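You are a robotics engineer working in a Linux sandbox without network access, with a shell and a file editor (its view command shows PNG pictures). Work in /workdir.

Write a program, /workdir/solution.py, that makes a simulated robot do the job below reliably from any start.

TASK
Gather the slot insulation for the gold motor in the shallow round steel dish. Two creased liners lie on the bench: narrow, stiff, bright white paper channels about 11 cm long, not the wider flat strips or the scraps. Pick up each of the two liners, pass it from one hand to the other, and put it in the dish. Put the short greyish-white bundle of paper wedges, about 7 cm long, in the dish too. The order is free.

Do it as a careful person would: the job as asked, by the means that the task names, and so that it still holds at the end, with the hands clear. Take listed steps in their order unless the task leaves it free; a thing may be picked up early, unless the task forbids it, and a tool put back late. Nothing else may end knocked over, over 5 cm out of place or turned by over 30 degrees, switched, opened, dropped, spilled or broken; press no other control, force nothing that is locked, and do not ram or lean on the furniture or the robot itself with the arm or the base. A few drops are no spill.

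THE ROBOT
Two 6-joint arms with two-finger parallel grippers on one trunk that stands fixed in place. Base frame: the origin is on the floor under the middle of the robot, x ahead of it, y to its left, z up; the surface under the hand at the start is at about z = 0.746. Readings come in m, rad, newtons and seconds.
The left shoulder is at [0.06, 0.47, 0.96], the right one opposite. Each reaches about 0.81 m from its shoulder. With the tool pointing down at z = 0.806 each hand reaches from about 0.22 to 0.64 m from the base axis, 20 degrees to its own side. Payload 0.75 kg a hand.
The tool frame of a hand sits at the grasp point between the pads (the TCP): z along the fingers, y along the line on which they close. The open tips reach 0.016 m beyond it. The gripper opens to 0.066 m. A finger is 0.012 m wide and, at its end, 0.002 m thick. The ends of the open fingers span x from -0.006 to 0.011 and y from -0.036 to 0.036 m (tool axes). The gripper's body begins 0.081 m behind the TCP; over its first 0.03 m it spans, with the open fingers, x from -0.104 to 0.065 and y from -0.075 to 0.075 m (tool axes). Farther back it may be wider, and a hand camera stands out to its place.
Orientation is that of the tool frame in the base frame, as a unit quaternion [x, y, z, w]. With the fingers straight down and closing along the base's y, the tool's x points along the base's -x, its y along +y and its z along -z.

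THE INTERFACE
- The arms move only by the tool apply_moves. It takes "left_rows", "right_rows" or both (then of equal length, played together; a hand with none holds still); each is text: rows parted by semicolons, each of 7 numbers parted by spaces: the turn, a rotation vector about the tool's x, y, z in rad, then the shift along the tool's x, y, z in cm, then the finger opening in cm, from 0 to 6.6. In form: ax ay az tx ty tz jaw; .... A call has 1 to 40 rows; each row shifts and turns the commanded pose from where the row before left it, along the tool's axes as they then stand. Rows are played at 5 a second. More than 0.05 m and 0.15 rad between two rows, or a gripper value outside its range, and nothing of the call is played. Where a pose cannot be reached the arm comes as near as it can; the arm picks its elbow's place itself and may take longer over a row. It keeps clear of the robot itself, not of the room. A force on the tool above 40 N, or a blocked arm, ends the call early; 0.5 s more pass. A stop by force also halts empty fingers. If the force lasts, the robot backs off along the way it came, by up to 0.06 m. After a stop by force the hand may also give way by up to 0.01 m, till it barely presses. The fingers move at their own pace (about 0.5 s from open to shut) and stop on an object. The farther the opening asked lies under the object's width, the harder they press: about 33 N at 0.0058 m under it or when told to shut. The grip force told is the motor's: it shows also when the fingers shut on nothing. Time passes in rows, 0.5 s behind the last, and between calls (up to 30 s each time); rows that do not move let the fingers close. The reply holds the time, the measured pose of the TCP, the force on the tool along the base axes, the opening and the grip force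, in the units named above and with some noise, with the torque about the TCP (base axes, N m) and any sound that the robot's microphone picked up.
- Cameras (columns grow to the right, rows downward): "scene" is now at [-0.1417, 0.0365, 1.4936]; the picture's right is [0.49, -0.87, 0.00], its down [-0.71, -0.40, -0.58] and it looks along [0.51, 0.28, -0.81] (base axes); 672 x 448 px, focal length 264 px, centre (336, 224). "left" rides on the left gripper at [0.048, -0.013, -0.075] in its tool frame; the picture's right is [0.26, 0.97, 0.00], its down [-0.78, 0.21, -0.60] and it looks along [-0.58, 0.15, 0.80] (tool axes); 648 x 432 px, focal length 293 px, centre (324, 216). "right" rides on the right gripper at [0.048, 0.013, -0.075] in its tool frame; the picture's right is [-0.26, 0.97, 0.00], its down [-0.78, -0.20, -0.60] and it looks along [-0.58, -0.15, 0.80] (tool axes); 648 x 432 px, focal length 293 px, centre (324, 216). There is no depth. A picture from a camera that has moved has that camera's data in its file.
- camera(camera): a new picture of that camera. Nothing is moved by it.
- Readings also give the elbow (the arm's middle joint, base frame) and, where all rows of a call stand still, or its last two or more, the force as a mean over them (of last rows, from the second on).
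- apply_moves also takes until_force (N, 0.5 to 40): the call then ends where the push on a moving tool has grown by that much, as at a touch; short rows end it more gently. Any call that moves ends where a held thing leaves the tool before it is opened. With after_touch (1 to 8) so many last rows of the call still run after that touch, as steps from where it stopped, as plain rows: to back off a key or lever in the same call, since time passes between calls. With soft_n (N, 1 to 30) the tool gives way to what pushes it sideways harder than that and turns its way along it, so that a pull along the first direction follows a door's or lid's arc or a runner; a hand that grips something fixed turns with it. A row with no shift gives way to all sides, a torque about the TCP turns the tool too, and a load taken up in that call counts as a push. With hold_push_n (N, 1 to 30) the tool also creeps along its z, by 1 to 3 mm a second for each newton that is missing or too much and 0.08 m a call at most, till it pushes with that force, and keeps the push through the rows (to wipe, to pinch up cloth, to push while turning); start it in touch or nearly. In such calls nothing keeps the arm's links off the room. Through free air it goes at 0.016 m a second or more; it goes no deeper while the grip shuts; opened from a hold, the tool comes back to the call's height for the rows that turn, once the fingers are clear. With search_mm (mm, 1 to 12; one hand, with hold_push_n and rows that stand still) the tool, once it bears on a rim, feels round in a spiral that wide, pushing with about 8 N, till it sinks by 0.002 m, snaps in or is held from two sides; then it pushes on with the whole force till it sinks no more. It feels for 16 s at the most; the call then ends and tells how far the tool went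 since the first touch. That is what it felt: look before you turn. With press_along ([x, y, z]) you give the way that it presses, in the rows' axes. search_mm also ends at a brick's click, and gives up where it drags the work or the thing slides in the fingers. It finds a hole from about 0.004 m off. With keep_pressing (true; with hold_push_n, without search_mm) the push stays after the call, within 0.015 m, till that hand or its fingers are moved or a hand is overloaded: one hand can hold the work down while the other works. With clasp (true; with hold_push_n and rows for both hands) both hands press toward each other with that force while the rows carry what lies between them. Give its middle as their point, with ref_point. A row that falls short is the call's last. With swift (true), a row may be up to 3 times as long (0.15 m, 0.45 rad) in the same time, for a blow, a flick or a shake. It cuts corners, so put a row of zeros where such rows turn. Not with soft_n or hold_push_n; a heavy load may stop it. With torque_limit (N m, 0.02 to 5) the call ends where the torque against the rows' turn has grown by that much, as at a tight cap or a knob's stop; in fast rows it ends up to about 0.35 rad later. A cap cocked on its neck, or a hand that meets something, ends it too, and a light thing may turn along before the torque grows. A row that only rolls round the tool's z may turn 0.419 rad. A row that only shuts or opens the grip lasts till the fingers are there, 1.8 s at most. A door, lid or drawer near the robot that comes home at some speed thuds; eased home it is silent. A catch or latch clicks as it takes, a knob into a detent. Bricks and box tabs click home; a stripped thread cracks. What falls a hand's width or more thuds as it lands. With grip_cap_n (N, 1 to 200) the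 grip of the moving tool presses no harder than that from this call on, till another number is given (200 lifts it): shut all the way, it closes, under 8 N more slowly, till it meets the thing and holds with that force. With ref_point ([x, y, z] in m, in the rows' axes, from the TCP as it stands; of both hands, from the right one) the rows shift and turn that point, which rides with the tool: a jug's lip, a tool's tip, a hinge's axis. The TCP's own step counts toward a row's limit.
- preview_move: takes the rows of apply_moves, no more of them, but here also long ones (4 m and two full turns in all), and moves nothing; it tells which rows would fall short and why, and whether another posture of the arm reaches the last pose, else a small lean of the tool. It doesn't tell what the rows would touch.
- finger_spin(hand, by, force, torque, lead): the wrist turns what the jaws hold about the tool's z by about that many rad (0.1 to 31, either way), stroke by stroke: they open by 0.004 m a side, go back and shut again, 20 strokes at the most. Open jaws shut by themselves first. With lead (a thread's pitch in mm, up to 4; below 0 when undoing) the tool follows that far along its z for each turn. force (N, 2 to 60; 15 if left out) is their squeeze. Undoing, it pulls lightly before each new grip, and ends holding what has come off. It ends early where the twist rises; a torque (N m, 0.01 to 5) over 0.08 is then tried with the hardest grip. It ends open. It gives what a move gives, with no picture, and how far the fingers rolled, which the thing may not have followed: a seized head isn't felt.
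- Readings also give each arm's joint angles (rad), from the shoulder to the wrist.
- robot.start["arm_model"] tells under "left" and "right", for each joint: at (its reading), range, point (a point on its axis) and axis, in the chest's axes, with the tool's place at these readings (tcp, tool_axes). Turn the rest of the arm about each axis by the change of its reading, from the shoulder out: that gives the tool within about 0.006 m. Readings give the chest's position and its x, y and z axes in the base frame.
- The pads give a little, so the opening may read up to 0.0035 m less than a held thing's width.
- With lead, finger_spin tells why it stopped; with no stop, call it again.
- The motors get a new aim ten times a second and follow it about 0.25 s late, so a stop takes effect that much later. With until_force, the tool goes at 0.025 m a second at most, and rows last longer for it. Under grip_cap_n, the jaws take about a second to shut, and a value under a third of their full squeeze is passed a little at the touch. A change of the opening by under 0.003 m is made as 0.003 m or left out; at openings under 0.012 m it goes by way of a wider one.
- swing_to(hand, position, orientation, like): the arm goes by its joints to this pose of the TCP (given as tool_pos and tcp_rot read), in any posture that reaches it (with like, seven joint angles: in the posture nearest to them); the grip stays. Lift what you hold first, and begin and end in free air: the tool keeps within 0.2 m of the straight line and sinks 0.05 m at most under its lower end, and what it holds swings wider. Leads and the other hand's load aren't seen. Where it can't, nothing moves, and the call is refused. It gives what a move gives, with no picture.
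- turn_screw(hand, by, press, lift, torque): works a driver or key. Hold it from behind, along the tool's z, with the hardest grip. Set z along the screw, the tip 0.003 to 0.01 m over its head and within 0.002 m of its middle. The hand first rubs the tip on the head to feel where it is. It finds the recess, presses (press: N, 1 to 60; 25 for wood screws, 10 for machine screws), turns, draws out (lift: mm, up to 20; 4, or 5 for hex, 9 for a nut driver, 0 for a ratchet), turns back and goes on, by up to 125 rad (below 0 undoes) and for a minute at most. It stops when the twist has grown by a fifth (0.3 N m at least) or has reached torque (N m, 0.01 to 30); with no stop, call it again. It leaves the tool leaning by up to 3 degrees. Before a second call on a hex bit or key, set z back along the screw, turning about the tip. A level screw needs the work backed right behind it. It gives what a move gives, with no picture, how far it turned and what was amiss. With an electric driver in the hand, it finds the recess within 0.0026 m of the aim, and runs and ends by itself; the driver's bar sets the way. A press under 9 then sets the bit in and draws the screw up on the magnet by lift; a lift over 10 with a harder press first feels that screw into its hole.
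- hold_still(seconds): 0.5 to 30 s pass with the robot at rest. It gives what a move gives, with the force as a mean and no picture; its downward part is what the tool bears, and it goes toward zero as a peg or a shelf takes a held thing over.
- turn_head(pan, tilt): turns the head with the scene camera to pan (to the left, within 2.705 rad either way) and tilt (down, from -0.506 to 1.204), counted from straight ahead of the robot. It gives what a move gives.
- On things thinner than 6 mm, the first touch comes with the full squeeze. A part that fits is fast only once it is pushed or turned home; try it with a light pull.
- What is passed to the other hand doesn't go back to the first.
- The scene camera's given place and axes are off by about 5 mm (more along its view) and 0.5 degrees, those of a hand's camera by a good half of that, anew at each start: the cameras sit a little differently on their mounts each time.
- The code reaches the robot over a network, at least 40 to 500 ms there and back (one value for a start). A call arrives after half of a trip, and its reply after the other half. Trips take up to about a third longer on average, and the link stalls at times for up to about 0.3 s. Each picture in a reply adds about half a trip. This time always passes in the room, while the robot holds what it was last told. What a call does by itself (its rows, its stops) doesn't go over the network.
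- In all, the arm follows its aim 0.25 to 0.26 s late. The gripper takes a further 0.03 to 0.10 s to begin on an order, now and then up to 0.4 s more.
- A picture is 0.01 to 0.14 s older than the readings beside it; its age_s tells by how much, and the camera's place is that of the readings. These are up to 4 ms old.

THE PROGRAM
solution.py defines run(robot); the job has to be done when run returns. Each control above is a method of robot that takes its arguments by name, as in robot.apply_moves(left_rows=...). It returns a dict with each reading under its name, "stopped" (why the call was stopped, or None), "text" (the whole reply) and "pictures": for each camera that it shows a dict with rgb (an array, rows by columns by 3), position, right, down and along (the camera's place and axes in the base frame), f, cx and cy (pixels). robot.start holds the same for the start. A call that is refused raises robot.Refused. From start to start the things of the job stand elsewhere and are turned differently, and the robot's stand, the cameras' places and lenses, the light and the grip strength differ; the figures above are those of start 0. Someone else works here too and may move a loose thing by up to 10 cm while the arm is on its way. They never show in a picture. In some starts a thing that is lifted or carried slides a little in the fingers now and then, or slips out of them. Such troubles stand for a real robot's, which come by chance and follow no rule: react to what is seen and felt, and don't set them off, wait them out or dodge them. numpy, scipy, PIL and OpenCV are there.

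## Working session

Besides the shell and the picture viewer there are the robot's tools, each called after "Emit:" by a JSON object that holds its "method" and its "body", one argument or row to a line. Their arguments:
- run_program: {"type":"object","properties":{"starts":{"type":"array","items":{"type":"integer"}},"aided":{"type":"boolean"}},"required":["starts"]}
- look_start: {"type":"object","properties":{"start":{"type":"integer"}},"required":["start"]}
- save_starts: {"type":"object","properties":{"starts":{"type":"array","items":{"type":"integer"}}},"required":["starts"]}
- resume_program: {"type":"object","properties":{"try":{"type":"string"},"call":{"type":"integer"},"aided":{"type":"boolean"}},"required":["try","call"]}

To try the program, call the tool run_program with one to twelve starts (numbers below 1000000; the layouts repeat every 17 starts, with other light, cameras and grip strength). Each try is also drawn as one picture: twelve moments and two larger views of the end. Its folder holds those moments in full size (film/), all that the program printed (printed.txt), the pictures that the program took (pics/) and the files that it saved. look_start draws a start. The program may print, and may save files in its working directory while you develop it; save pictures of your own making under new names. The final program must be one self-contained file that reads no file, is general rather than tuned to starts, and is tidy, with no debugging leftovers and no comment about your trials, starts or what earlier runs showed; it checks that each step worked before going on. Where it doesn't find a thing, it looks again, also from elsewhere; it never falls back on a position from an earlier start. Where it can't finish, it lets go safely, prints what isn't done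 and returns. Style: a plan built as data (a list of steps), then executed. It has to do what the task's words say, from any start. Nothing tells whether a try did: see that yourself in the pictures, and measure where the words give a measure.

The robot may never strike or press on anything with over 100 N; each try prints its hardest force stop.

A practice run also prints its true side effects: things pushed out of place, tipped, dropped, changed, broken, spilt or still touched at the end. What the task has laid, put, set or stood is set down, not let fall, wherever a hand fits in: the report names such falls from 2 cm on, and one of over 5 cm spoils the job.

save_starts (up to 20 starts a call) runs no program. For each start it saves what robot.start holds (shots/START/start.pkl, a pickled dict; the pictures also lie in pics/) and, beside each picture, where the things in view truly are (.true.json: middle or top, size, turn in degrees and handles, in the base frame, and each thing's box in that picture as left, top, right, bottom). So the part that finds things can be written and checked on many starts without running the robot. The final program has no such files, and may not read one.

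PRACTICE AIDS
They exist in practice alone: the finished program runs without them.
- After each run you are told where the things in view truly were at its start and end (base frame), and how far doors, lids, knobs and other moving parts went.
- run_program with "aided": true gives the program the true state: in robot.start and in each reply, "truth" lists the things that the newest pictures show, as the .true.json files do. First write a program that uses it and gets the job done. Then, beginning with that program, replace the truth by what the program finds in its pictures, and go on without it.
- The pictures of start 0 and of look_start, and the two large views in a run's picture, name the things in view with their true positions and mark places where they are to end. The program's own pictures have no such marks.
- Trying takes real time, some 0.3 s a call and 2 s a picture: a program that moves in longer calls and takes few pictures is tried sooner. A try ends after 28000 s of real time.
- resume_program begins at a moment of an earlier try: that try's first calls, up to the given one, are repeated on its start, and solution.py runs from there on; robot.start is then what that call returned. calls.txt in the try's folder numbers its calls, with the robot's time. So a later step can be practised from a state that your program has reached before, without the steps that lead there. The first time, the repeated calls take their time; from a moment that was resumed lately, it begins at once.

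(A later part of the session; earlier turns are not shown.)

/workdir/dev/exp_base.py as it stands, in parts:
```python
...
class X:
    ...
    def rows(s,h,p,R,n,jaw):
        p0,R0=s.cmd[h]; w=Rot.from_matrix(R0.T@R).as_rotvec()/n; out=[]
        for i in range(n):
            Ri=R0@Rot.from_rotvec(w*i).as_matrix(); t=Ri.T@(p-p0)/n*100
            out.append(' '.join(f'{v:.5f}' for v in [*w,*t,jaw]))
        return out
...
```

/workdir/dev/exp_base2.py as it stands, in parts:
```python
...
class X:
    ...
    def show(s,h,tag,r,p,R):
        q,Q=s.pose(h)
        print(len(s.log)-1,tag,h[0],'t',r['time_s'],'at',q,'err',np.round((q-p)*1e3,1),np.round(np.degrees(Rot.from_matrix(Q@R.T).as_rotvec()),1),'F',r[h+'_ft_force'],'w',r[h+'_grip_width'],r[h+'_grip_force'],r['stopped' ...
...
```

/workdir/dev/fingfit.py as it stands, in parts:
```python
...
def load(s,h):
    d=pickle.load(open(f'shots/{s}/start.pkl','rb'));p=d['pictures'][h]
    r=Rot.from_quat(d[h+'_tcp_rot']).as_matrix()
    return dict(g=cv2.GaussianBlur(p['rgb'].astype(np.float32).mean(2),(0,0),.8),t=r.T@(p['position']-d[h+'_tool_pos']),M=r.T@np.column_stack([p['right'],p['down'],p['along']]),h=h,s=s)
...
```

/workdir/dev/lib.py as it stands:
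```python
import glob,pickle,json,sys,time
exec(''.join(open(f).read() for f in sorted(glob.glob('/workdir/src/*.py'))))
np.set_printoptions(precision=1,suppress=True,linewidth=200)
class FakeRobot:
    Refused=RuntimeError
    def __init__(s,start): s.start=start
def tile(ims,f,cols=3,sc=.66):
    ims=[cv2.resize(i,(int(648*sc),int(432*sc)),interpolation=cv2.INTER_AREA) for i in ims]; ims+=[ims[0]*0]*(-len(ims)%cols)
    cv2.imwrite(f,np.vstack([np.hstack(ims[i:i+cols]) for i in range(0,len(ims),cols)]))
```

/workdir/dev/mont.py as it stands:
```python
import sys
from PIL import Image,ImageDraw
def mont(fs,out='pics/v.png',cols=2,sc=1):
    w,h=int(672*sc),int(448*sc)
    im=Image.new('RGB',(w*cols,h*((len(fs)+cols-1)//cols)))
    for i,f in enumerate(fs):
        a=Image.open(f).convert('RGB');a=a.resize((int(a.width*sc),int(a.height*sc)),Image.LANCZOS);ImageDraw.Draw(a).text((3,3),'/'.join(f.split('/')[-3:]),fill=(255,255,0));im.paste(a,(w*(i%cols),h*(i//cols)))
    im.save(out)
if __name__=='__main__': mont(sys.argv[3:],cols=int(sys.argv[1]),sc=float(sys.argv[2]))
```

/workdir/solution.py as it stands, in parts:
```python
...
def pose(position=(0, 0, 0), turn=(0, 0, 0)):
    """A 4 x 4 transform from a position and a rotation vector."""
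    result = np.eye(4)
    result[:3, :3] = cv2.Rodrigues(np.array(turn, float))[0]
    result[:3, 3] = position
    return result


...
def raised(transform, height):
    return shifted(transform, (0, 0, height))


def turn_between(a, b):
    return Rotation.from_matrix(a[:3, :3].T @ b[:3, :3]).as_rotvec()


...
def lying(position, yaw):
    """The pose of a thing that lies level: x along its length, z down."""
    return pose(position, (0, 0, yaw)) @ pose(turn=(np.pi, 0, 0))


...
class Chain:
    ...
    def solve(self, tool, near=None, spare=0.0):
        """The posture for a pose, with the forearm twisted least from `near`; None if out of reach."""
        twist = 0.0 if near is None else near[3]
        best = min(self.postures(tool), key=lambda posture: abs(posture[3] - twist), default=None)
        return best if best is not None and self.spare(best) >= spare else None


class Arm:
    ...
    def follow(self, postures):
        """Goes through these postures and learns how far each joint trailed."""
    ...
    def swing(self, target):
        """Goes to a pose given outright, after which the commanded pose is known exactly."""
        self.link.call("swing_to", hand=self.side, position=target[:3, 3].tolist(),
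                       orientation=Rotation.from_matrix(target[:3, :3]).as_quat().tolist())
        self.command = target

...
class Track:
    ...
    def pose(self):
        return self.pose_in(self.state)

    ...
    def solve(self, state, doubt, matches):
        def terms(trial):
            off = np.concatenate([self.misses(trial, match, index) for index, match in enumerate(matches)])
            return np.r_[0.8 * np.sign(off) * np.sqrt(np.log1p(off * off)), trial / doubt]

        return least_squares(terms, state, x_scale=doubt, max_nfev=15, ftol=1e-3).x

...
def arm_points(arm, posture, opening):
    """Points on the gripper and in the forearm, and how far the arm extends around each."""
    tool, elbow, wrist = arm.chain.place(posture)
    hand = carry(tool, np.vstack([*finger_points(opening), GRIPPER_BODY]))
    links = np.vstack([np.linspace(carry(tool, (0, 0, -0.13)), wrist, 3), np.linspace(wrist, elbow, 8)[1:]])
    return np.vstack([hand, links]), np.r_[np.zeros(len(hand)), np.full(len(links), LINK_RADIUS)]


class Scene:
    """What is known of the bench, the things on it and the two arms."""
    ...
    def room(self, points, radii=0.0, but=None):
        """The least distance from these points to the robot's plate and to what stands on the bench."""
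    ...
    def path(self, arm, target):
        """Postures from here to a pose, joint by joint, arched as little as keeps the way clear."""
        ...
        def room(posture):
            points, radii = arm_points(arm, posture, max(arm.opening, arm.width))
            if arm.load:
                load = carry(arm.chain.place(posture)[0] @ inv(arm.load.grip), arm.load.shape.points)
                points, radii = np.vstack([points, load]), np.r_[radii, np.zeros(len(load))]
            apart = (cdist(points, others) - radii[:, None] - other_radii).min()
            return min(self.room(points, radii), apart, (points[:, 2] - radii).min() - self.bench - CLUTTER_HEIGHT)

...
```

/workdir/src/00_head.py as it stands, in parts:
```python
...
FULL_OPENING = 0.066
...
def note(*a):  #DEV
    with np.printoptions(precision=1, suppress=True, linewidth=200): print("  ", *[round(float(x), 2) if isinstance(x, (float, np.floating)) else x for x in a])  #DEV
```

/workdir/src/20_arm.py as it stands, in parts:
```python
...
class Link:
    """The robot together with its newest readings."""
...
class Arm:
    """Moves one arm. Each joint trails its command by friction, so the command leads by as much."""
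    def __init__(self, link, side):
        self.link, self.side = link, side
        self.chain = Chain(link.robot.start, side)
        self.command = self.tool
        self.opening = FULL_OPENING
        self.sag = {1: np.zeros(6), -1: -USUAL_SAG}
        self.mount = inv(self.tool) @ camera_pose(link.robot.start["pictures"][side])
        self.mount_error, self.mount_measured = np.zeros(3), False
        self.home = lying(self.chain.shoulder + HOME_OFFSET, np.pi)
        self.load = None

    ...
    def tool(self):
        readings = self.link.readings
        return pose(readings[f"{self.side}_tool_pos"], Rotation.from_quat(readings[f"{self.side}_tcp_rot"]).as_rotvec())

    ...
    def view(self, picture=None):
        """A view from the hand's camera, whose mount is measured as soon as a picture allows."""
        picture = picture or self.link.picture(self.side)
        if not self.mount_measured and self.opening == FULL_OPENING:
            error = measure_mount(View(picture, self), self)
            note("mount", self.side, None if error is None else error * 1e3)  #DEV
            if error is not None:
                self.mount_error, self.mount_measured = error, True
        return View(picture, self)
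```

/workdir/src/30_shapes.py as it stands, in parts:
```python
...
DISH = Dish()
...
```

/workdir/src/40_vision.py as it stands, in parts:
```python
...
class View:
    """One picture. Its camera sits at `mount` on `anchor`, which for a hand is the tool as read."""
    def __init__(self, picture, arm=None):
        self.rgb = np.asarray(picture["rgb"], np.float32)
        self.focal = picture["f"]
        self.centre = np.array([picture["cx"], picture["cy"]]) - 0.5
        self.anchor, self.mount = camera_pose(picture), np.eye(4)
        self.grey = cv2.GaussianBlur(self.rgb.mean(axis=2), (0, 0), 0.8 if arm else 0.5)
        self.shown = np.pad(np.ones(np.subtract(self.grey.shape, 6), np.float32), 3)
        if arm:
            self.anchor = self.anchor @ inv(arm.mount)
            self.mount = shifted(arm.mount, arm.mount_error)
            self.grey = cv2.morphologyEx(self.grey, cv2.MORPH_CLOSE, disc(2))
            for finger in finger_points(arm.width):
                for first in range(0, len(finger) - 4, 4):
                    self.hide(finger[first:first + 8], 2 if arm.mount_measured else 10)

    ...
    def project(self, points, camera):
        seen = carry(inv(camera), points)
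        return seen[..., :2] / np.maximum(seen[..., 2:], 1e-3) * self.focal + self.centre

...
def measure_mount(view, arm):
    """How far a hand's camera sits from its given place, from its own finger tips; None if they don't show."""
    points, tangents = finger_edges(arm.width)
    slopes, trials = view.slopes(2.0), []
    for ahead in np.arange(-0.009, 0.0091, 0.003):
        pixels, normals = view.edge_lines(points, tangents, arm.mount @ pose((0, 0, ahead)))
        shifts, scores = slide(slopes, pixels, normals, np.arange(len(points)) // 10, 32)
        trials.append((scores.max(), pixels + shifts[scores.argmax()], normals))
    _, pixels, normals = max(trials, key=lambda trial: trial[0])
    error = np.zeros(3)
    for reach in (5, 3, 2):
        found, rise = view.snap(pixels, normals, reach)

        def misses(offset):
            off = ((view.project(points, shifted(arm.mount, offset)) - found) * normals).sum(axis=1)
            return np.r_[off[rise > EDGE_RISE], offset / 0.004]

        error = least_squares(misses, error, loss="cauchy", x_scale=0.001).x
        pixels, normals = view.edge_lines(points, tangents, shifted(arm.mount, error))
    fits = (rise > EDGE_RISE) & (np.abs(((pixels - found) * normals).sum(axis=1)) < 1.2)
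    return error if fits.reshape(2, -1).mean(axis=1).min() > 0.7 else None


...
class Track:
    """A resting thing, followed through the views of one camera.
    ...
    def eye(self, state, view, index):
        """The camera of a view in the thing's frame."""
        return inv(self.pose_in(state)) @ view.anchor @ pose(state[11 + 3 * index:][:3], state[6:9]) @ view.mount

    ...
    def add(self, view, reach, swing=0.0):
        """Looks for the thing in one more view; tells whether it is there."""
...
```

```bash
cd /workdir && for r in 0 4 5; do echo "== $r"; grep -E "Setback|mount|^[0-9]+s (pick|hand|put|lay)|closed|lower|lay|take |NO" runs/007_start$r/printed.txt | cut -c1-110 | sed 's/ d \[.*//' | tr '\n' ';' | sed 's/;\([0-9]*s \)/\n\1/g; s/  */ /g'; echo; done
```

```text
== 0
 mount left [-2.5 -0.6 2.5]; mount right [-2.3 -1. 2.8]
6s pick_up right 0; #1 liner ok 0.88; #2 liner ok 0.87; #3 liner ok 0.95; lower 0.23 lag 1.33; #4 liner ok 0.98; closed right 14.3 9.4; #5 liner ok 0.8
30s hand_over left 0; #6 liner NO 0.0; #7 liner ok 0.88; #8 liner ok 0.9; #9 liner ok 0.85; take [-0.8 1. 0.6] [ 0.2 0.4 -0.6]; closed left 14.0 9.8
67s put_in_dish left 0; #10 dish ok 0.86; #11 liner NO 0.0; #12 dish NO 0.44;Setback in put_in_dish: the dish is not where the left hand looked for it
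82s put_in_dish left 0; #13 dish ok 0.99; #14 liner NO 0.0; #15 dish ok 0.93; #16 dish ok 0.87; lower 15.83 lag 8.7
112s pick_up left 1; #17 liner ok 0.92; #18 liner ok 0.99; #19 liner ok 0.97; lower 0.55 lag 7.05; #20 liner ok 0.96; closed left 26.5 9.3;Setback in pick_up: the left hand missed the liner
153s pick_up left 1; #21 liner ok 0.92; #22 liner ok 0.97; #23 liner ok 0.98; lower 1.2 lag 7.49; #24 liner ok 0.97; closed left 14.3 9.4; #25 liner ok 0.6
181s lay_nearer left 1; lay [315. 50. 753.7] 90.0; lower 23.99 lag 8.6
219s pick_up right 1; #26 liner ok 0.97; #27 liner ok 0.97; #28 liner ok 0.98; lower 2.22 lag 8.64; #29 liner ok 0.98; closed right 14.3 9.4; #30 liner ok 0.72
244s hand_over left 1; #31 liner NO 0.0; #32 liner ok 0.97; #33 liner ok 0.88; #34 liner ok 0.78; take [-0.1 -0.3 -0.1] [ 0.1 -0.2 0. ]; closed left 14.3 9.5
284s put_in_dish left 1; #35 dish ok 1.0; #36 liner NO 0.0; #37 dish ok 0.99; #38 dish ok 0.87; lower 15.91 lag 8.1
315s pick_up right 2; #39 wedge ok 0.8; #40 wedge ok 0.81; #41 wedge ok 0.81; lower 5.34 lag 8.0; #42 wedge ok 0.79; closed right 35.1 7.5;Setback in pick_up: the right hand missed the wedge bundle
356s pick_up right 2; #43 wedge ok 1.0; #44 wedge ok 0.98; #45 wedge ok 0.91; lower 1.96 lag 8.34; #46 wedge ok 0.91; closed right 36.4 9.4;Setback in pick_up: the right hand missed the wedge bundle
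404s pick_up right 2; #47 wedge ok 0.82; #48 wedge ok 0.78; #49 wedge ok 0.75; lower 1.9 lag 7.49; #50 wedge ok 0.74; closed right 20.3 10.1; #51 wedge ok 0.59
431s put_in_dish right 2; #52 dish ok 0.98; #53 wedge NO 0.52; #54 dish ok 0.96; #55 dish ok 0.9; lower 12.77 lag 9.8;
== 4
 mount left None; mount left None; mount right [0.2 0.3 0.6]
6s pick_up right 1; #1 liner ok 0.98; #2 liner ok 0.98; #3 liner ok 0.99; lower 2.43 lag 9.41; #4 liner ok 0.99; closed right 29.4 10.1;Setback in pick_up: the right hand missed the liner
55s pick_up left 0; mount left None; #5 liner ok 0.94; #6 liner ok 0.98; #7 liner ok 0.98; lower 9.07 lag 9.0; #8 liner ok 0.97; closed left 0.0 16.4;Setback in pick_up: the left hand missed the liner
96s pick_up right 1; #9 liner ok 0.96; #10 liner ok 0.99; #11 liner ok 0.99; lower 4.18 lag 8.9; #12 liner ok 0.98; closed right 14.4 9.8; #13 liner ok 0.66
127s hand_over left 1; #14 liner NO 0.0; mount left None; #15 liner ok 0.78; #16 liner ok 0.87; #17 liner ok 0.69; take [-0.4 0.6 -0.9] [-0. -0.1 0.1]; closed left 14.1 9.7
172s put_in_dish left 1; #18 dish ok 0.96; #19 liner NO 0.0; #20 dish ok 1.0; #21 dish ok 0.96; lower 13.97 lag 8.9
211s pick_up right 0; #22 liner ok 1.0; #23 liner ok 0.99; #24 liner ok 0.98; lower 4.81 lag 8.7; #25 liner ok 0.99; closed right 14.1 13.1; #26 liner ok 0.65
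236s hand_over left 0; #27 liner NO 0.0; mount left None; #28 liner ok 0.86; #29 liner ok 0.93; #30 liner ok 0.86; take [-0.4 0.5 -0.1] [-0.1 -0.1 0. ]; closed left 14.4 9.8
278s put_in_dish left 0; #31 dish ok 1.0; #32 liner NO 0.0; #33 dish ok 1.0; #34 dish ok 0.9; lower 18.01 lag 7.9
315s pick_up right 2; #35 wedge ok 1.0; #36 wedge ok 0.95; #37 wedge ok 0.94; lower 2.71 lag 8.92; #38 wedge ok 0.9; closed right 20.5 11.4; #39 wedge ok 0.94
347s put_in_dish right 2; #40 dish ok 1.0; #41 wedge ok 0.61; #42 dish ok 1.0; #43 dish ok 1.0; lower 18.06 lag 7.6;
== 5
 mount left None; mount left None; mount right [ 0.2 0.8 -0.5]
6s pick_up left 0; mount left [ 2.7 0.8 -6.5]; #1 liner ok 0.98; #2 liner ok 0.98; #3 liner ok 0.97; lower 0.92 lag 7.62; #4 liner ok 0.96; closed left 14.1 11.5; #5 liner NO 0.46
44s hand_over right 0; #6 liner NO 0.0; #7 liner ok 0.68; #8 liner ok 0.71; #9 liner ok 0.64; take [0.4 0.3 0.1] [-0.3 0.2 0.1]; closed right 14.1 10.6
89s put_in_dish right 0; #10 dish ok 0.98; #11 liner ok 0.71; #12 dish ok 1.0; #13 dish ok 0.95; lower 26.61 lag 10.4;Setback in put_in_dish: the liner did not get down into the dish
115s put_in_dish right 0; #14 dish NO 0.4;Setback in put_in_dish: the dish is not where the right hand looked for it
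128s put_in_dish right 0; #15 dish ok 1.0; #16 liner NO 0.53; #17 dish ok 0.97; #18 dish ok 0.91; lower 17.06 lag 9.6
164s pick_up left 1; #19 liner ok 0.97; #20 liner ok 0.98; #21 liner ok 0.95; lower 2.83 lag 8.33; #22 liner ok 0.95; closed left 14.4 11.2; #23 liner NO 0.0
189s hand_over right 1; #24 liner NO 0.0; #25 liner ok 0.72; #26 liner ok 0.62; #27 liner ok 0.55; take [-0. 0.1 0.7] [ 0.1 0.1 -0.1]; closed right 13.8 11.3
230s put_in_dish right 1; #28 dish ok 0.96; #29 liner NO 0.47; #30 dish ok 0.99; #31 dish ok 0.99; lower 15.26 lag 8.7
264s pick_up right 2; #32 wedge ok 0.85; #33 wedge ok 0.73; #34 wedge ok 0.71; lower 2.01 lag 7.84; #35 wedge ok 0.64; closed right 20.4 11.6; #36 wedge ok 0.67
288s put_in_dish right 2; #37 dish ok 0.96; #38 wedge NO 0.37; #39 dish ok 0.98; #40 dish ok 0.99; lower 3.53 lag 8.4;
```

```bash
cd /workdir && cat > dev/texts.py <<'E'
import sys,pickle,glob
for f in sum([sorted(glob.glob(f'runs/{a}*/log.pkl')) for a in sys.argv[1:]],[]):
    for i,(n,k,r) in enumerate(pickle.load(open(f,'rb'))):
        if isinstance(r,str): print(f[5:-8],i,n,'REFUSED',r);continue
        if n in('camera','start'): continue
        t=[l for l in r['text'].split('\n') if not l.startswith(('left_','right_','chest','head','time','left joints allow','right joints allow'))]
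        if t or r.get('stopped'): print(f[5:-8],i,n,r['time_s'],r.get('stopped'),t)
E
python3 dev/texts.py 007; cat > dev/lowers.py <<'E'
import sys,pickle,glob,numpy as np
for f in sum([sorted(glob.glob(f'runs/{a}*/log.pkl')) for a in sys.argv[1:]],[]):
    L=pickle.load(open(f,'rb'));seq=[];prev=None
    for i,(n,k,r) in enumerate(L):
        if n!='apply_moves': continue
        h='left' if 'left_rows' in k else 'right';rows=np.array([x.split() for x in k[h+'_rows'].split(';')],float)
        if len(rows)==2 and 'grip_cap_n' not in k:
            if not seq: seq=[f"{f[5:-8]} {i} {h[0]} {prev[h+'_tool_pos'][2]*1e3:.1f}({prev[h+'_ft_force'][2]:.0f})"]
            seq.append(f"{np.linalg.norm(rows[0,3:6])*10:.0f}>{(prev[h+'_tool_pos'][2]-r[h+'_tool_pos'][2])*1e3:.1f}({r[h+'_ft_force'][2]:.0f})")
        elif seq: print(*seq,'w',r[h+'_grip_width']);seq=[]
        prev=r
E
python3 dev/lowers.py 007
```

```text
007_start4 36 apply_moves 70.5 None ["left hand out of reach, approached as far as the arm can: row 2 (row 2: the arm would meet the robot's body; short by 0.01 m and 0.017 rad)"]
007_start4 37 apply_moves 71.7 None ["left hand out of reach, approached as far as the arm can: row 2 (row 2: the arm would meet the robot's body; short by 0.003 m and 0.0 rad)"]
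007_start4 40 apply_moves 75.5 None ["left hand out of reach, approached as far as the arm can: row 1 (row 1: the arm would meet the robot's body; short by 0.003 m and 0.0 rad)"]
007_start0 14 r 768.3(6) 3>2.9(6) 3>1.9(6) 1>0.7(6) w 0.0143
007_start0 42 l 822.5(1) 0>-3.0(0) w 0.014
007_start0 54 l 790.7(5) 3>2.8(6) 3>3.0(5) 3>2.9(5) 3>0.1(8) 3>0.4(11) 3>0.1(14) w 0.0216
007_start0 72 l 766.7(6) 3>2.5(5) 3>2.0(11) 1>0.1(14) 1>0.0(16) 1>0.1(20) 1>0.0(22) 1>0.2(26) 1>0.0(28) w 0.0265
007_start0 98 l 766.0(6) 3>3.2(6) 2>0.5(10) 1>0.0(14) 1>0.1(18) 1>0.1(21) 1>0.0(23) 1>0.0(28) w 0.0143
007_start0 111 l 798.1(5) 3>3.0(5) 3>3.0(5) 3>2.9(6) 3>3.2(5) 3>3.2(5) 3>2.6(5) 3>2.8(6) 3>3.9(5) 3>3.2(5) 3>2.2(5) 3>3.2(5) 3>2.9(6) 3>0.0(11) 3>0.2(17) 3>0.1(21) w 0.0205
007_start0 137 r 767.2(5) 3>1.1(6) 3>0.8(9) 2>0.0(11) 2>0.1(15) w 0.0143
007_start0 159 r 1083.6(-10) 3>2.5(-8) w 0.0143
007_start0 169 l 791.6(5) 3>2.7(5) 3>2.9(5) 3>2.9(5) 3>1.2(8) 3>0.1(9) 3>0.1(12) w 0.0221
007_start0 187 r 762.8(6) 3>0.7(11) 3>0.2(14) 3>0.1(20) w 0.0351
007_start0 210 r 765.5(7) 3>2.8(6) 3>0.6(10) 2>0.1(15) 2>0.1(20) 2>0.0(22) w 0.0364
007_start0 233 r 766.4(6) 3>3.3(7) 2>0.1(10) 2>0.2(14) 2>0.0(18) 2>0.0(19) w 0.0203
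007_start0 253 r 805.5(4) 3>3.1(6) 3>2.3(6) 3>5.0(5) 3>2.5(6) 3>1.0(7) 3>-0.2(8) 3>0.6(10) 3>-0.1(9) w 0.0283
007_start4 14 r 763.8(5) 3>2.8(6) 2>0.0(10) 2>0.1(13) 2>0.0(17) 2>-0.2(21) w 0.0294
007_start4 40 l 767.2(3) 3>0.0(3) 3>0.0(3) 3>0.0(4) w 0.0
007_start4 63 r 763.2(-8) 3>0.1(-6) 3>-0.1(-4) 3>0.1(-2) w 0.0144
007_start4 85 r 1083.0(-10) 3>2.5(-8) w 0.0141
007_start4 98 l 784.4(5) 3>3.2(6) 3>3.5(5) 3>2.8(6) 3>1.3(6) 3>1.4(7) 3>0.0(10) 3>-0.1(13) w 0.0221
007_start4 118 r 765.2(6) 3>0.4(7) 3>0.0(9) 3>-0.1(8) w 0.0141
007_start4 152 l 779.3(4) 3>2.8(5) 3>1.2(6) 3>2.7(5) 3>0.4(7) 3>0.0(9) w 0.0221
007_start4 169 r 758.8(6) 3>2.5(7) 3>0.1(15) 3>0.1(19) 3>0.1(26) w 0.0205
007_start4 186 r 787.9(6) 3>2.9(5) 3>1.3(5) 3>2.0(5) 3>1.2(7) 3>0.0(10) w 0.0285
007_start5 17 l 781.9(4) 3>4.3(4) 1>0.2(7) 1>0.0(9) 1>0.0(8) 1>0.0(10) 1>0.0(10) 1>0.0(12) 1>0.0(14) 1>0.0(14) 1>-0.1(15) w 0.0141
007_start5 57 r 804.3(-1) 3>-0.4(0) 3>-0.4(-0) 3>-0.6(0) w 0.066
007_start5 81 r 804.2(6) 3>3.5(5) 3>3.3(6) 3>1.5(6) 3>0.1(5) 3>0.2(10) 3>-0.2(10) w 0.0219
007_start5 99 l 785.5(4) 3>2.7(4) 3>0.5(8) 3>0.3(11) 3>-0.1(11) w 0.0144
007_start5 121 l 1081.3(4) 2>-0.2(5) w 0.0138
007_start5 131 r 810.4(5) 3>3.0(4) 3>1.5(4) 3>2.6(4) 3>1.7(8) 3>0.3(7) 3>0.2(8) w 0.0219
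007_start5 149 r 784.1(6) 3>2.9(8) 3>1.4(11) 2>0.2(12) 2>0.1(12) 2>0.0(14) w 0.0204
007_start5 166 r 823.0(6) 3>2.5(6) 3>3.4(6) 3>2.5(6) 3>2.4(7) 3>2.9(5) 3>5.3(5) 3>0.0(6) 3>1.8(7) 3>0.3(8) 3>0.5(10) w 0.0282
```

```bash
cd /workdir && python3 dev/mont.py 4 .6 runs/007_start0/ov0{10,11,12,42}.jpg runs/007_start4/ov0{05,08,15,17}.jpg runs/007_start5/ov0{01,05,09,13,14,27,35,38}.jpg
```

```text
(no output)
```

View /workdir/pics/v.png

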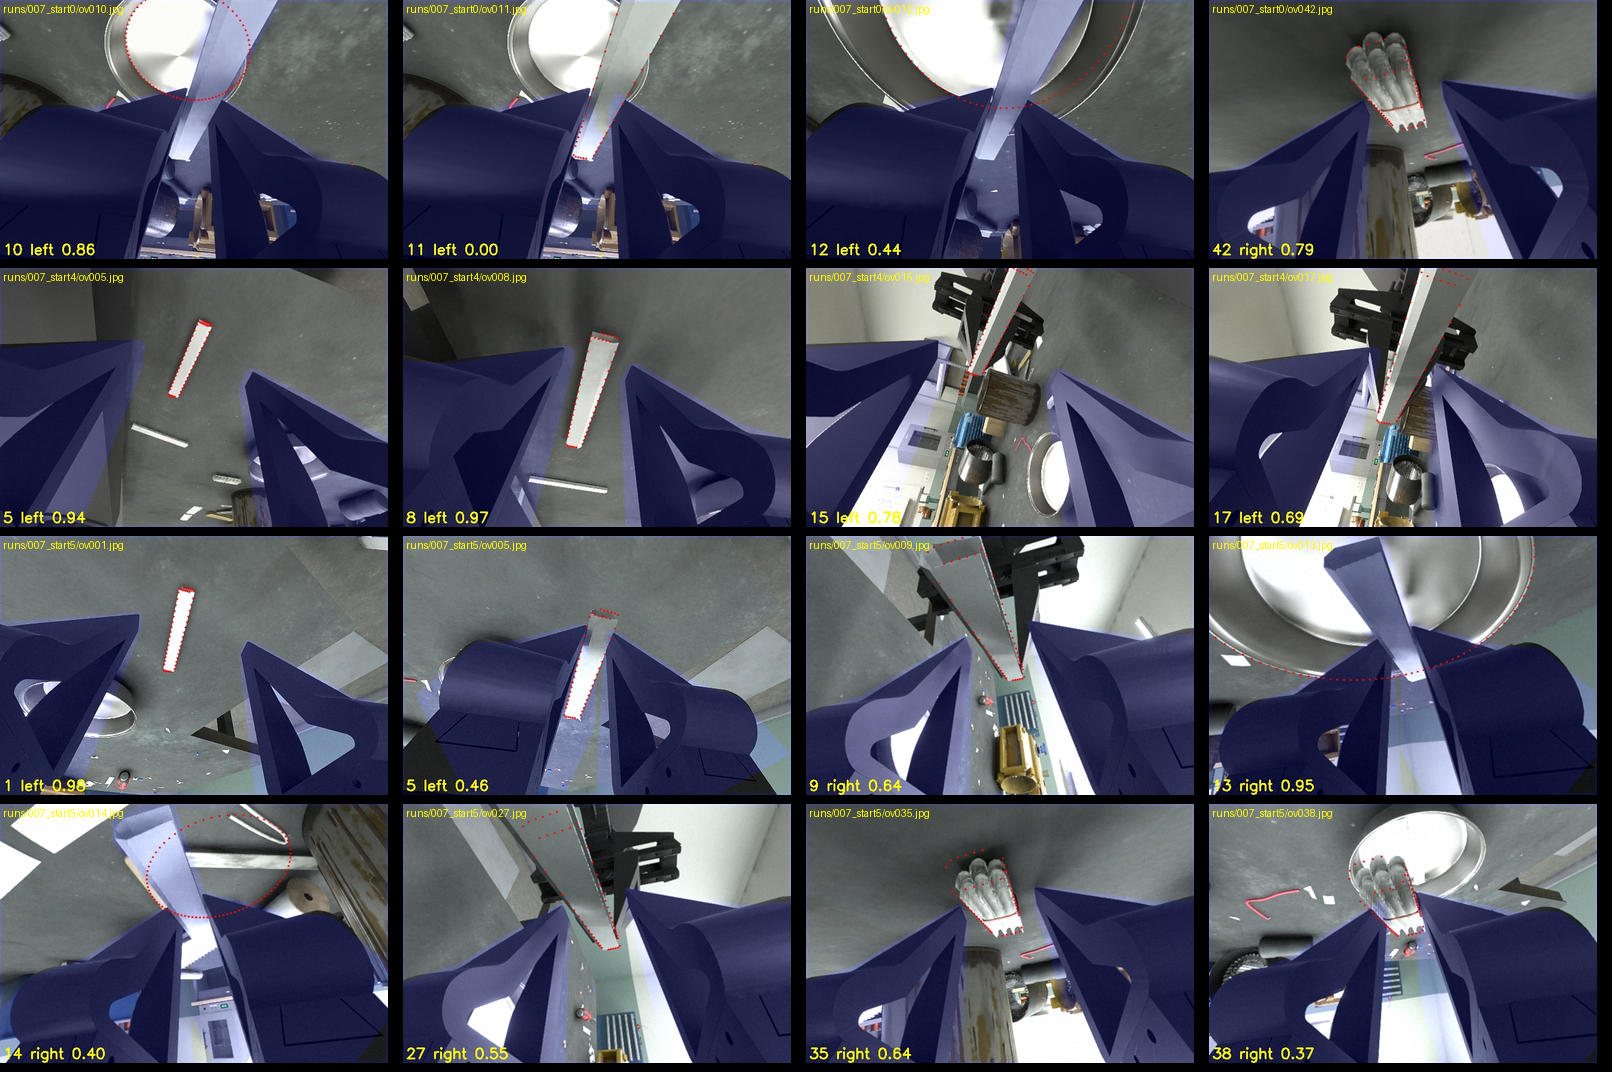

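```bash
cd /workdir && cat > dev/exp5.py <<'E'
def run(robot):
    import re
    sc=Scene(robot);a=sc.arms[0];a.swing(a.home);sc.arms[1].swing(sc.arms[1].home)
    for yaw,lean,cant in ((90,0,0),(90,0,7),(90,0,-7),(135,0,0),(180,0,0),(180,-20,0),(45,0,0),(0,0,0),(0,-20,0),(90,-25,0)):
        o=[]
        for x in (.21,.24,.26,.28,.30):
            T=lying((x,.1,.86),np.radians(yaw))@pose(turn=(np.radians(cant),0,0))@pose(turn=(0,np.radians(lean),0))
            if x==.21: a.follow(sc.path(a,raised(T,.08)))
            last=a.command;rows=[]
            for i in range(38):
                end=raised(T,-.003*i);rows.append(' '.join(f'{n:.5f}' for n in [*turn_between(last,end),*(inv(last)@end)[:3,3]*100,3.0]));last=end
            t=robot.preview_move(left_rows='; '.join(rows))['text']
            m=re.search(r'rows? (\d+)',t)
            if yaw==90 and lean==0 and cant==0 and x==.21: print(t[:400])
            if m and 'body' in t:
                E=raised(T,-.003*(int(m[1])-1));p,r=arm_points(a,a.chain.solve(E),.03);o.append(f'x{x} z{E[2,3]:.3f} room {sc.room(p,r)*1e3:.0f}')
            else: p,r=arm_points(a,a.chain.solve(end),.03);o.append(f'x{x} free {sc.room(p,r)*1e3:.0f}')
        print(yaw,lean,cant,*o,sep=' | ')
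E
cat src/*.py dev/exp5.py > solution.py
```

```text
(no output)
```

Emit:
{"method": "run_program", "body": {
  "starts": [5],
  "aided": true
}}

```text
start 5: the program ran to its end; ended at 53 s after 62 calls; force stops 0; side effects: none; picture: runs/008_start5/film.png
truly, at the start (base frame, m): creased slot liner middle [0.407, 0.019, 0.764], turned -64.0 degrees; steel parts dish middle [0.578, -0.018, 0.781], turned -92.0 degrees; creased slot liner middle [0.352, -0.142, 0.764], turned -137.0 degrees; short wedge bundle middle [0.563, -0.22, 0.767], turned 95.0 degrees
truly, at the end (base frame, m): creased slot liner middle [0.407, 0.019, 0.764], turned -64.0 degrees; steel parts dish middle [0.578, -0.018, 0.781], turned -92.0 degrees; creased slot liner middle [0.352, -0.142, 0.764], turned -137.0 degrees; short wedge bundle middle [0.563, -0.22, 0.767], turned 95.0 degrees; flat liner blank middle [0.61, -0.582, 0.761], its own corners [[0.624, -0.526, 0.76], [0.59, -0.527, 0.76], [0.595, -0.639, 0.76], [0.629, -0.638, 0.76]], 100% lying open
left hand would fall short: row 5, 6, 7, 8, 9, 10, 11, 12, 13, 14, 15, 16, 17, 18, 19, 20, 21, 22, 23, 24, 25, 26, 27, 28, 29, 30, 31, 32, 33, 34, 35, 36, 37, 38 (row 5: the arm would meet the robot's body; short by 0.005 m and 0.0 rad; no clear posture reaches the last pose from here)
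90 | 0 | 0 | x0.21 z0.848 room 12 | x0.24 z0.758 room 4 | x0.26 free 5 | x0.28 free 25 | x0.3 free 45
90 | 0 | 7 | x0.21 z0.845 room 11 | x0.24 z0.752 room 7 | x0.26 free 16 | x0.28 free 36 | x0.3 free 56
90 | 0 | -7 | x0.21 z0.851 room 13 | x0.24 z0.800 room 15 | x0.26 z0.770 room 6 | x0.28 free 16 | x0.3 free 36
135 | 0 | 0 | x0.21 z0.842 room 8 | x0.24 z0.758 room -5 | x0.26 free 7 | x0.28 free 27 | x0.3 free 47
180 | 0 | 0 | x0.21 z0.761 room -2 | x0.24 z0.752 room -5 | x0.26 free 15 | x0.28 free 35 | x0.3 free 55
180 | -20 | 0 | x0.21 z0.803 room 2 | x0.24 z0.785 room -5 | x0.26 z0.779 room -6 | x0.28 free 5 | x0.3 free 25
45 | 0 | 0 | x0.21 z0.836 room 8 | x0.24 z0.761 room 7 | x0.26 free -1 | x0.28 free 9 | x0.3 free 29
0 | 0 | 0 | x0.21 z0.749 room -1 | x0.24 free -1 | x0.26 free -1 | x0.28 free -1 | x0.3 free 16
0 | -20 | 0 | x0.21 free 18 | x0.24 free 29 | x0.26 free 32 | x0.28 free 43 | x0.3 free 59
90 | -25 | 0 | x0.21 z0.851 room 12 | x0.24 z0.773 room -0 | x0.26 free 5 | x0.28 free 25 | x0.3 free 45
```

```bash
cd /workdir && sed -i 's/^    return error if fits/    measure_mount.trace = (pixels, fits, error)  #DEV\n    return error if fits/' src/40_vision.py && cat > dev/t_mount.py <<'E'
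from lib import *
ims=[]
for f in sum([sorted(glob.glob(f'runs/{a}*/log.pkl')) for a in sys.argv[1:]],[]):
  L=pickle.load(open(f,'rb'));link=Link(FakeRobot(L[0][2]));A={s:Arm(link,s) for s in('left','right')};O={'left':[],'right':[]}
  for i,(n,k,r) in enumerate(L):
    if isinstance(r,str): continue
    link.readings.update(r)
    for h,p in r['pictures'].items():
        if h=='scene' or A[h].width<.03 or len(O[h])>=9: continue
        v=View(p,A[h]);e=measure_mount(v,A[h]);px,fits,err=measure_mount.trace
        O[h].append(f"{A[h].width*1e3:.0f}:{'' if e is not None else 'X'}{err*1e3}")
        if e is None and len(O[h])<6:
            im=(255*(v.rgb[...,::-1]/255)**.6).astype(np.uint8).copy()
            for u,g in zip(px,fits): cv2.circle(im,tuple((u*16).round().astype(int)),18,(0,255,0) if g else (0,0,255),-1,cv2.LINE_AA,4)
            ims.append(im[60:340,110:530])
  for h in O: print(f[5:-8],h,*O[h])
if ims: tile(ims[:12],'pics/v.png',4,.6)
E
python3 dev/t_mount.py 006 007
```

```text
006_start1 left 66:[-0.8  0.8 -0.6] 66:[-0.8  0.8 -0.7] 37:[-0.1  0.7 -2.1] 37:[-0.1  0.6 -2.3] 38:[-0.3  0.7 -2. ] 66:[-0.9  0.8 -0.6] 36:[-0.4  0.7 -1.5] 36:X[-0.4  0.7 -1.7] 37:X[  1.4 -11.9   3.7]
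006_start1 right 66:X[0.6 0.7 0.5] 66:X[0.5 0.6 0.8] 39:X[ 1.   0.7 -0.3] 36:X[0.9 0.8 0. ] 66:X[0.1 0.8 1.9] 36:[0.9 0.7 0.1] 36:X[0.9 0.8 0.1]
007_start0 left 66:[-2.5 -0.6  2.5] 66:[-2.5 -0.6  2.4] 66:X[ 0.4  0.7 -4.3] 37:X[-2.1 -0.7  1.8] 37:X[  5.6 -12.9 -11.8] 66:[-2.5 -0.6  2.4] 37:[-1.8 -0.8  0.9] 37:[-1.8 -0.8  0.8] 35:X[  6.3 -13.1 -13.7]
007_start0 right 66:[-2.3 -1.   2.8] 66:[-2.3 -1.   2.8] 66:[-2.4 -1.   2.7] 37:[-1.9 -0.9  2. ] 37:[-1.8 -0.9  1.8] 37:X[-1.8 -0.8  1.4] 66:[-2.3 -1.   2.8] 36:[-1.9 -0.9  2. ] 36:X[-1.8 -0.8  1.6]
007_start4 left 66:X[-3.2  2.6  2.5] 66:X[-3.1  2.6  2.7] 66:X[-2.7  2.2  2.3] 37:[-2.4  2.2  0.8] 37:[-2.4  2.2  0.8] 37:[-2.4  2.2  0.6] 66:X[-1.9  3.4 -1.6] 37:X[-0.6  2.6 -4.6] 37:X[-1.3  2.5 -2.5]
007_start4 right 66:[0.2 0.3 0.6] 66:[0.2 0.3 0.7] 66:[0.2 0.3 0.7] 37:[ 1.1  0.6 -1.1] 37:[ 1.   0.6 -1.2] 38:[ 0.8  0.5 -0.9] 66:[0.2 0.3 0.6] 37:[ 1.   0.5 -1.1] 37:[ 1.1  0.6 -1.2]
007_start5 left 66:X[ 2.7  0.9 -6.5] 66:X[ 2.6  0.8 -6.5] 66:[ 2.7  0.8 -6.5] 37:[ 3.2  0.7 -7.6] 37:[ 3.2  0.7 -7.6] 39:[ 3.5  0.6 -8.5] 66:[ 2.7  0.8 -6.5] 38:[ 3.3  0.7 -7.8] 38:[ 3.4  0.6 -8. ]
007_start5 right 66:[ 0.2  0.8 -0.5] 66:[ 0.2  0.8 -0.5] 66:[ 0.3  0.7 -0.8] 37:X[ 1.5  0.8 -3.4] 37:[ 0.9  0.8 -1.7] 66:X[ 0.4  0.7 -1.1] 37:X[ 2.6  0.7 -6.1] 37:X[ 1.   0.8 -2.4] 66:X[ 0.3  0.8 -0.7]
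```

View /workdir/pics/v.png

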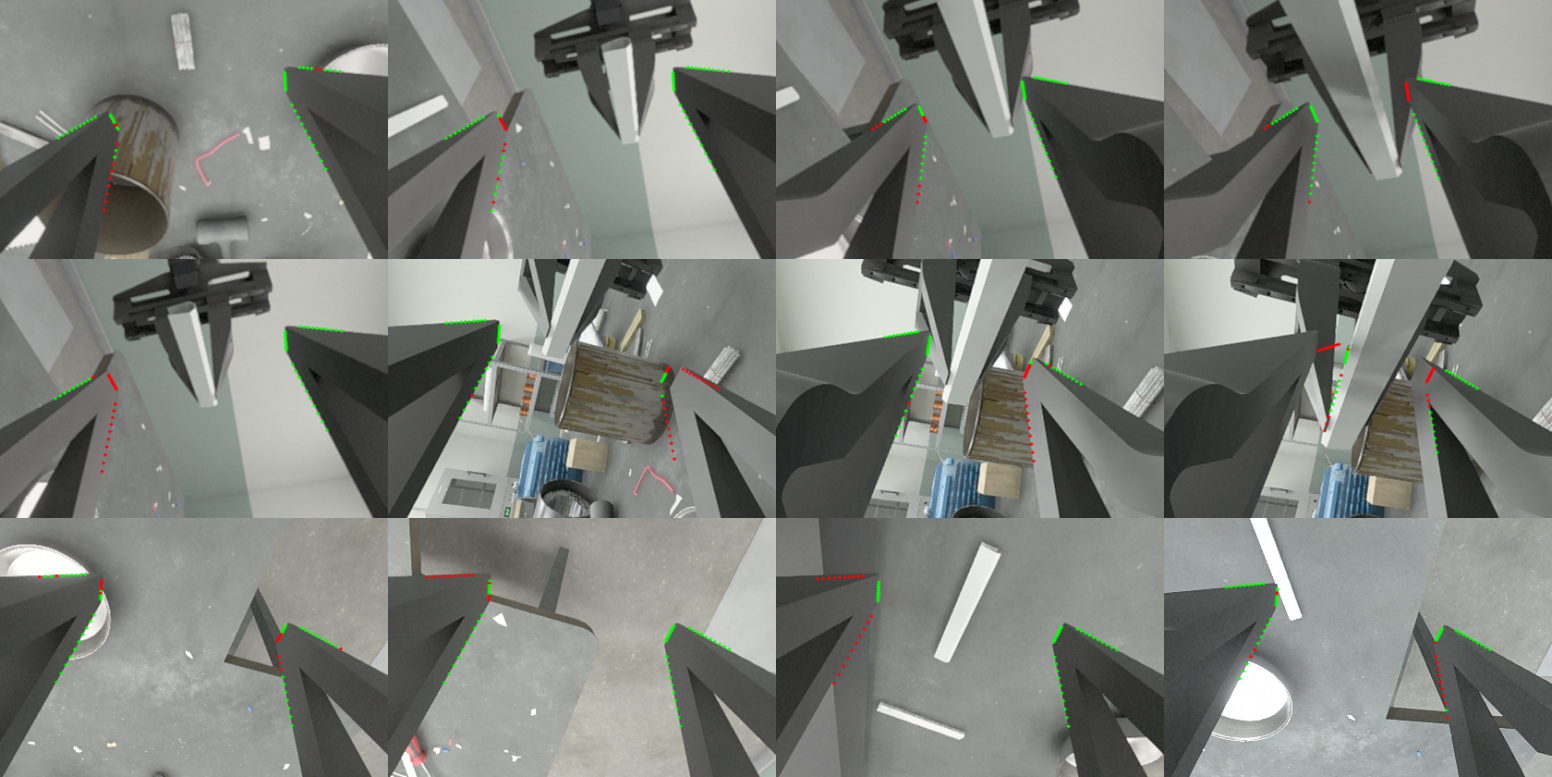

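```bash
cd /workdir && python3 - <<'E'
s=open('src/40_vision.py').read()
s=s.replace('''from its own finger tips; None if they don't show."""''','''by its finger tips, and how much of them showed."""''')
s=s.replace("    return error if fits.reshape(2, -1).mean(axis=1).min() > 0.7 else None","    return error, fits.reshape(2, -1).mean(axis=1).min()")
s=s.replace("2 if arm.mount_measured else 10","2 if arm.mount_support > 0.4 else 10")
open('src/40_vision.py','w').write(s)
s=open('src/20_arm.py').read()
s=s.replace("self.mount_error, self.mount_measured = np.zeros(3), False","self.mount_error, self.mount_support = np.zeros(3), 0.3")
a=s.index("        if not self.mount_measured");b=s.index("        return View(picture, self)\n",a+200)
s=s[:a]+'''        if self.mount_support < 0.8 and self.opening == FULL_OPENING:
            error, support = measure_mount(View(picture, self), self)
            note("mount", self.side, error * 1e3, support)  #DEV
            if support > self.mount_support:
                self.mount_error, self.mount_support = error, support
'''+s[b:]
open('src/20_arm.py','w').write(s)
E
cat > dev/dishcal.py <<'E'
from lib import *
ims=[]
for run,h,ns in (('006_start1','right',(81,84,147,150)),('007_start5','right',None),('007_start0','left',None),('007_start4','left',None)):
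    L=pickle.load(open(f'runs/{run}/log.pkl','rb'));link=Link(FakeRobot(L[0][2]));a=Arm(link,h);a.view(L[0][2]['pictures'][h])
    D=[np.array(t['centre']) for t in L[0][2]['truth'] if 'dish' in t['name']][0];cnt=0;last=None
    for n,k,r in L[1:]:
        link.readings.update(r)
        if n=='camera' and k['camera']==h and a.width<.025 and norm(a.tool[:2,3]-D[:2])<.04 and cnt<2 and a.tool[2,3]>D[2]+.04:
            v=View(r['pictures'][h],a);t=Track(DISH,lying(D-[0,0,.008],0),(.02,.02,.012),(.02,.02,.001))
            if not t.add(v,.012): continue
            cnt+=1;eye=t.eye(t.state,v,0);print(run,t.trace[1],t.state[:3]*1e3)
            row=[]
            for depth in (.029,.034,.039):
                ang,rad=np.meshgrid(np.linspace(0,2*np.pi,500),np.linspace(.075,.05,126))
                P=np.dstack([rad*np.cos(ang),rad*np.sin(ang),0*ang+depth-.029])
                im=cv2.remap(v.rgb[...,::-1]*(v.shown[...,None]*.8+.2),v.project(P,eye).astype(np.float32),None,cv2.INTER_LINEAR).astype(np.uint8).copy();im[::25,::4]=(0,0,255);row.append(im)
            ims.append(np.hstack(row))
cv2.imwrite('pics/v.png',np.vstack(ims))
E
python3 dev/dishcal.py
```

```text
   mount right [0.6 0.7 0.5] 0.67
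006_start1 0.8996361831022236 [ 2.1 -3.1  0.4]
006_start1 0.9062109774090102 [ 0.6 -1.3  2.9]
   mount right [ 0.2  0.8 -0.5] 0.93
007_start5 0.9222820149953134 [-3.   4.9  5.4]
007_start5 0.9219370610808154 [-1.8  6.1  5.8]
   mount left [-2.5 -0.6  2.5] 1.0
007_start0 0.9165528293457789 [ 2.2 -7.9  3.7]
007_start0 0.8423049190645686 [-0.5 -9.2  6. ]
   mount left [-3.2  2.6  2.5] 0.7
007_start4 0.9115816423359149 [1.3 1.7 1.7]
007_start4 0.9998465322268443 [1.9 2.8 1.4]
```

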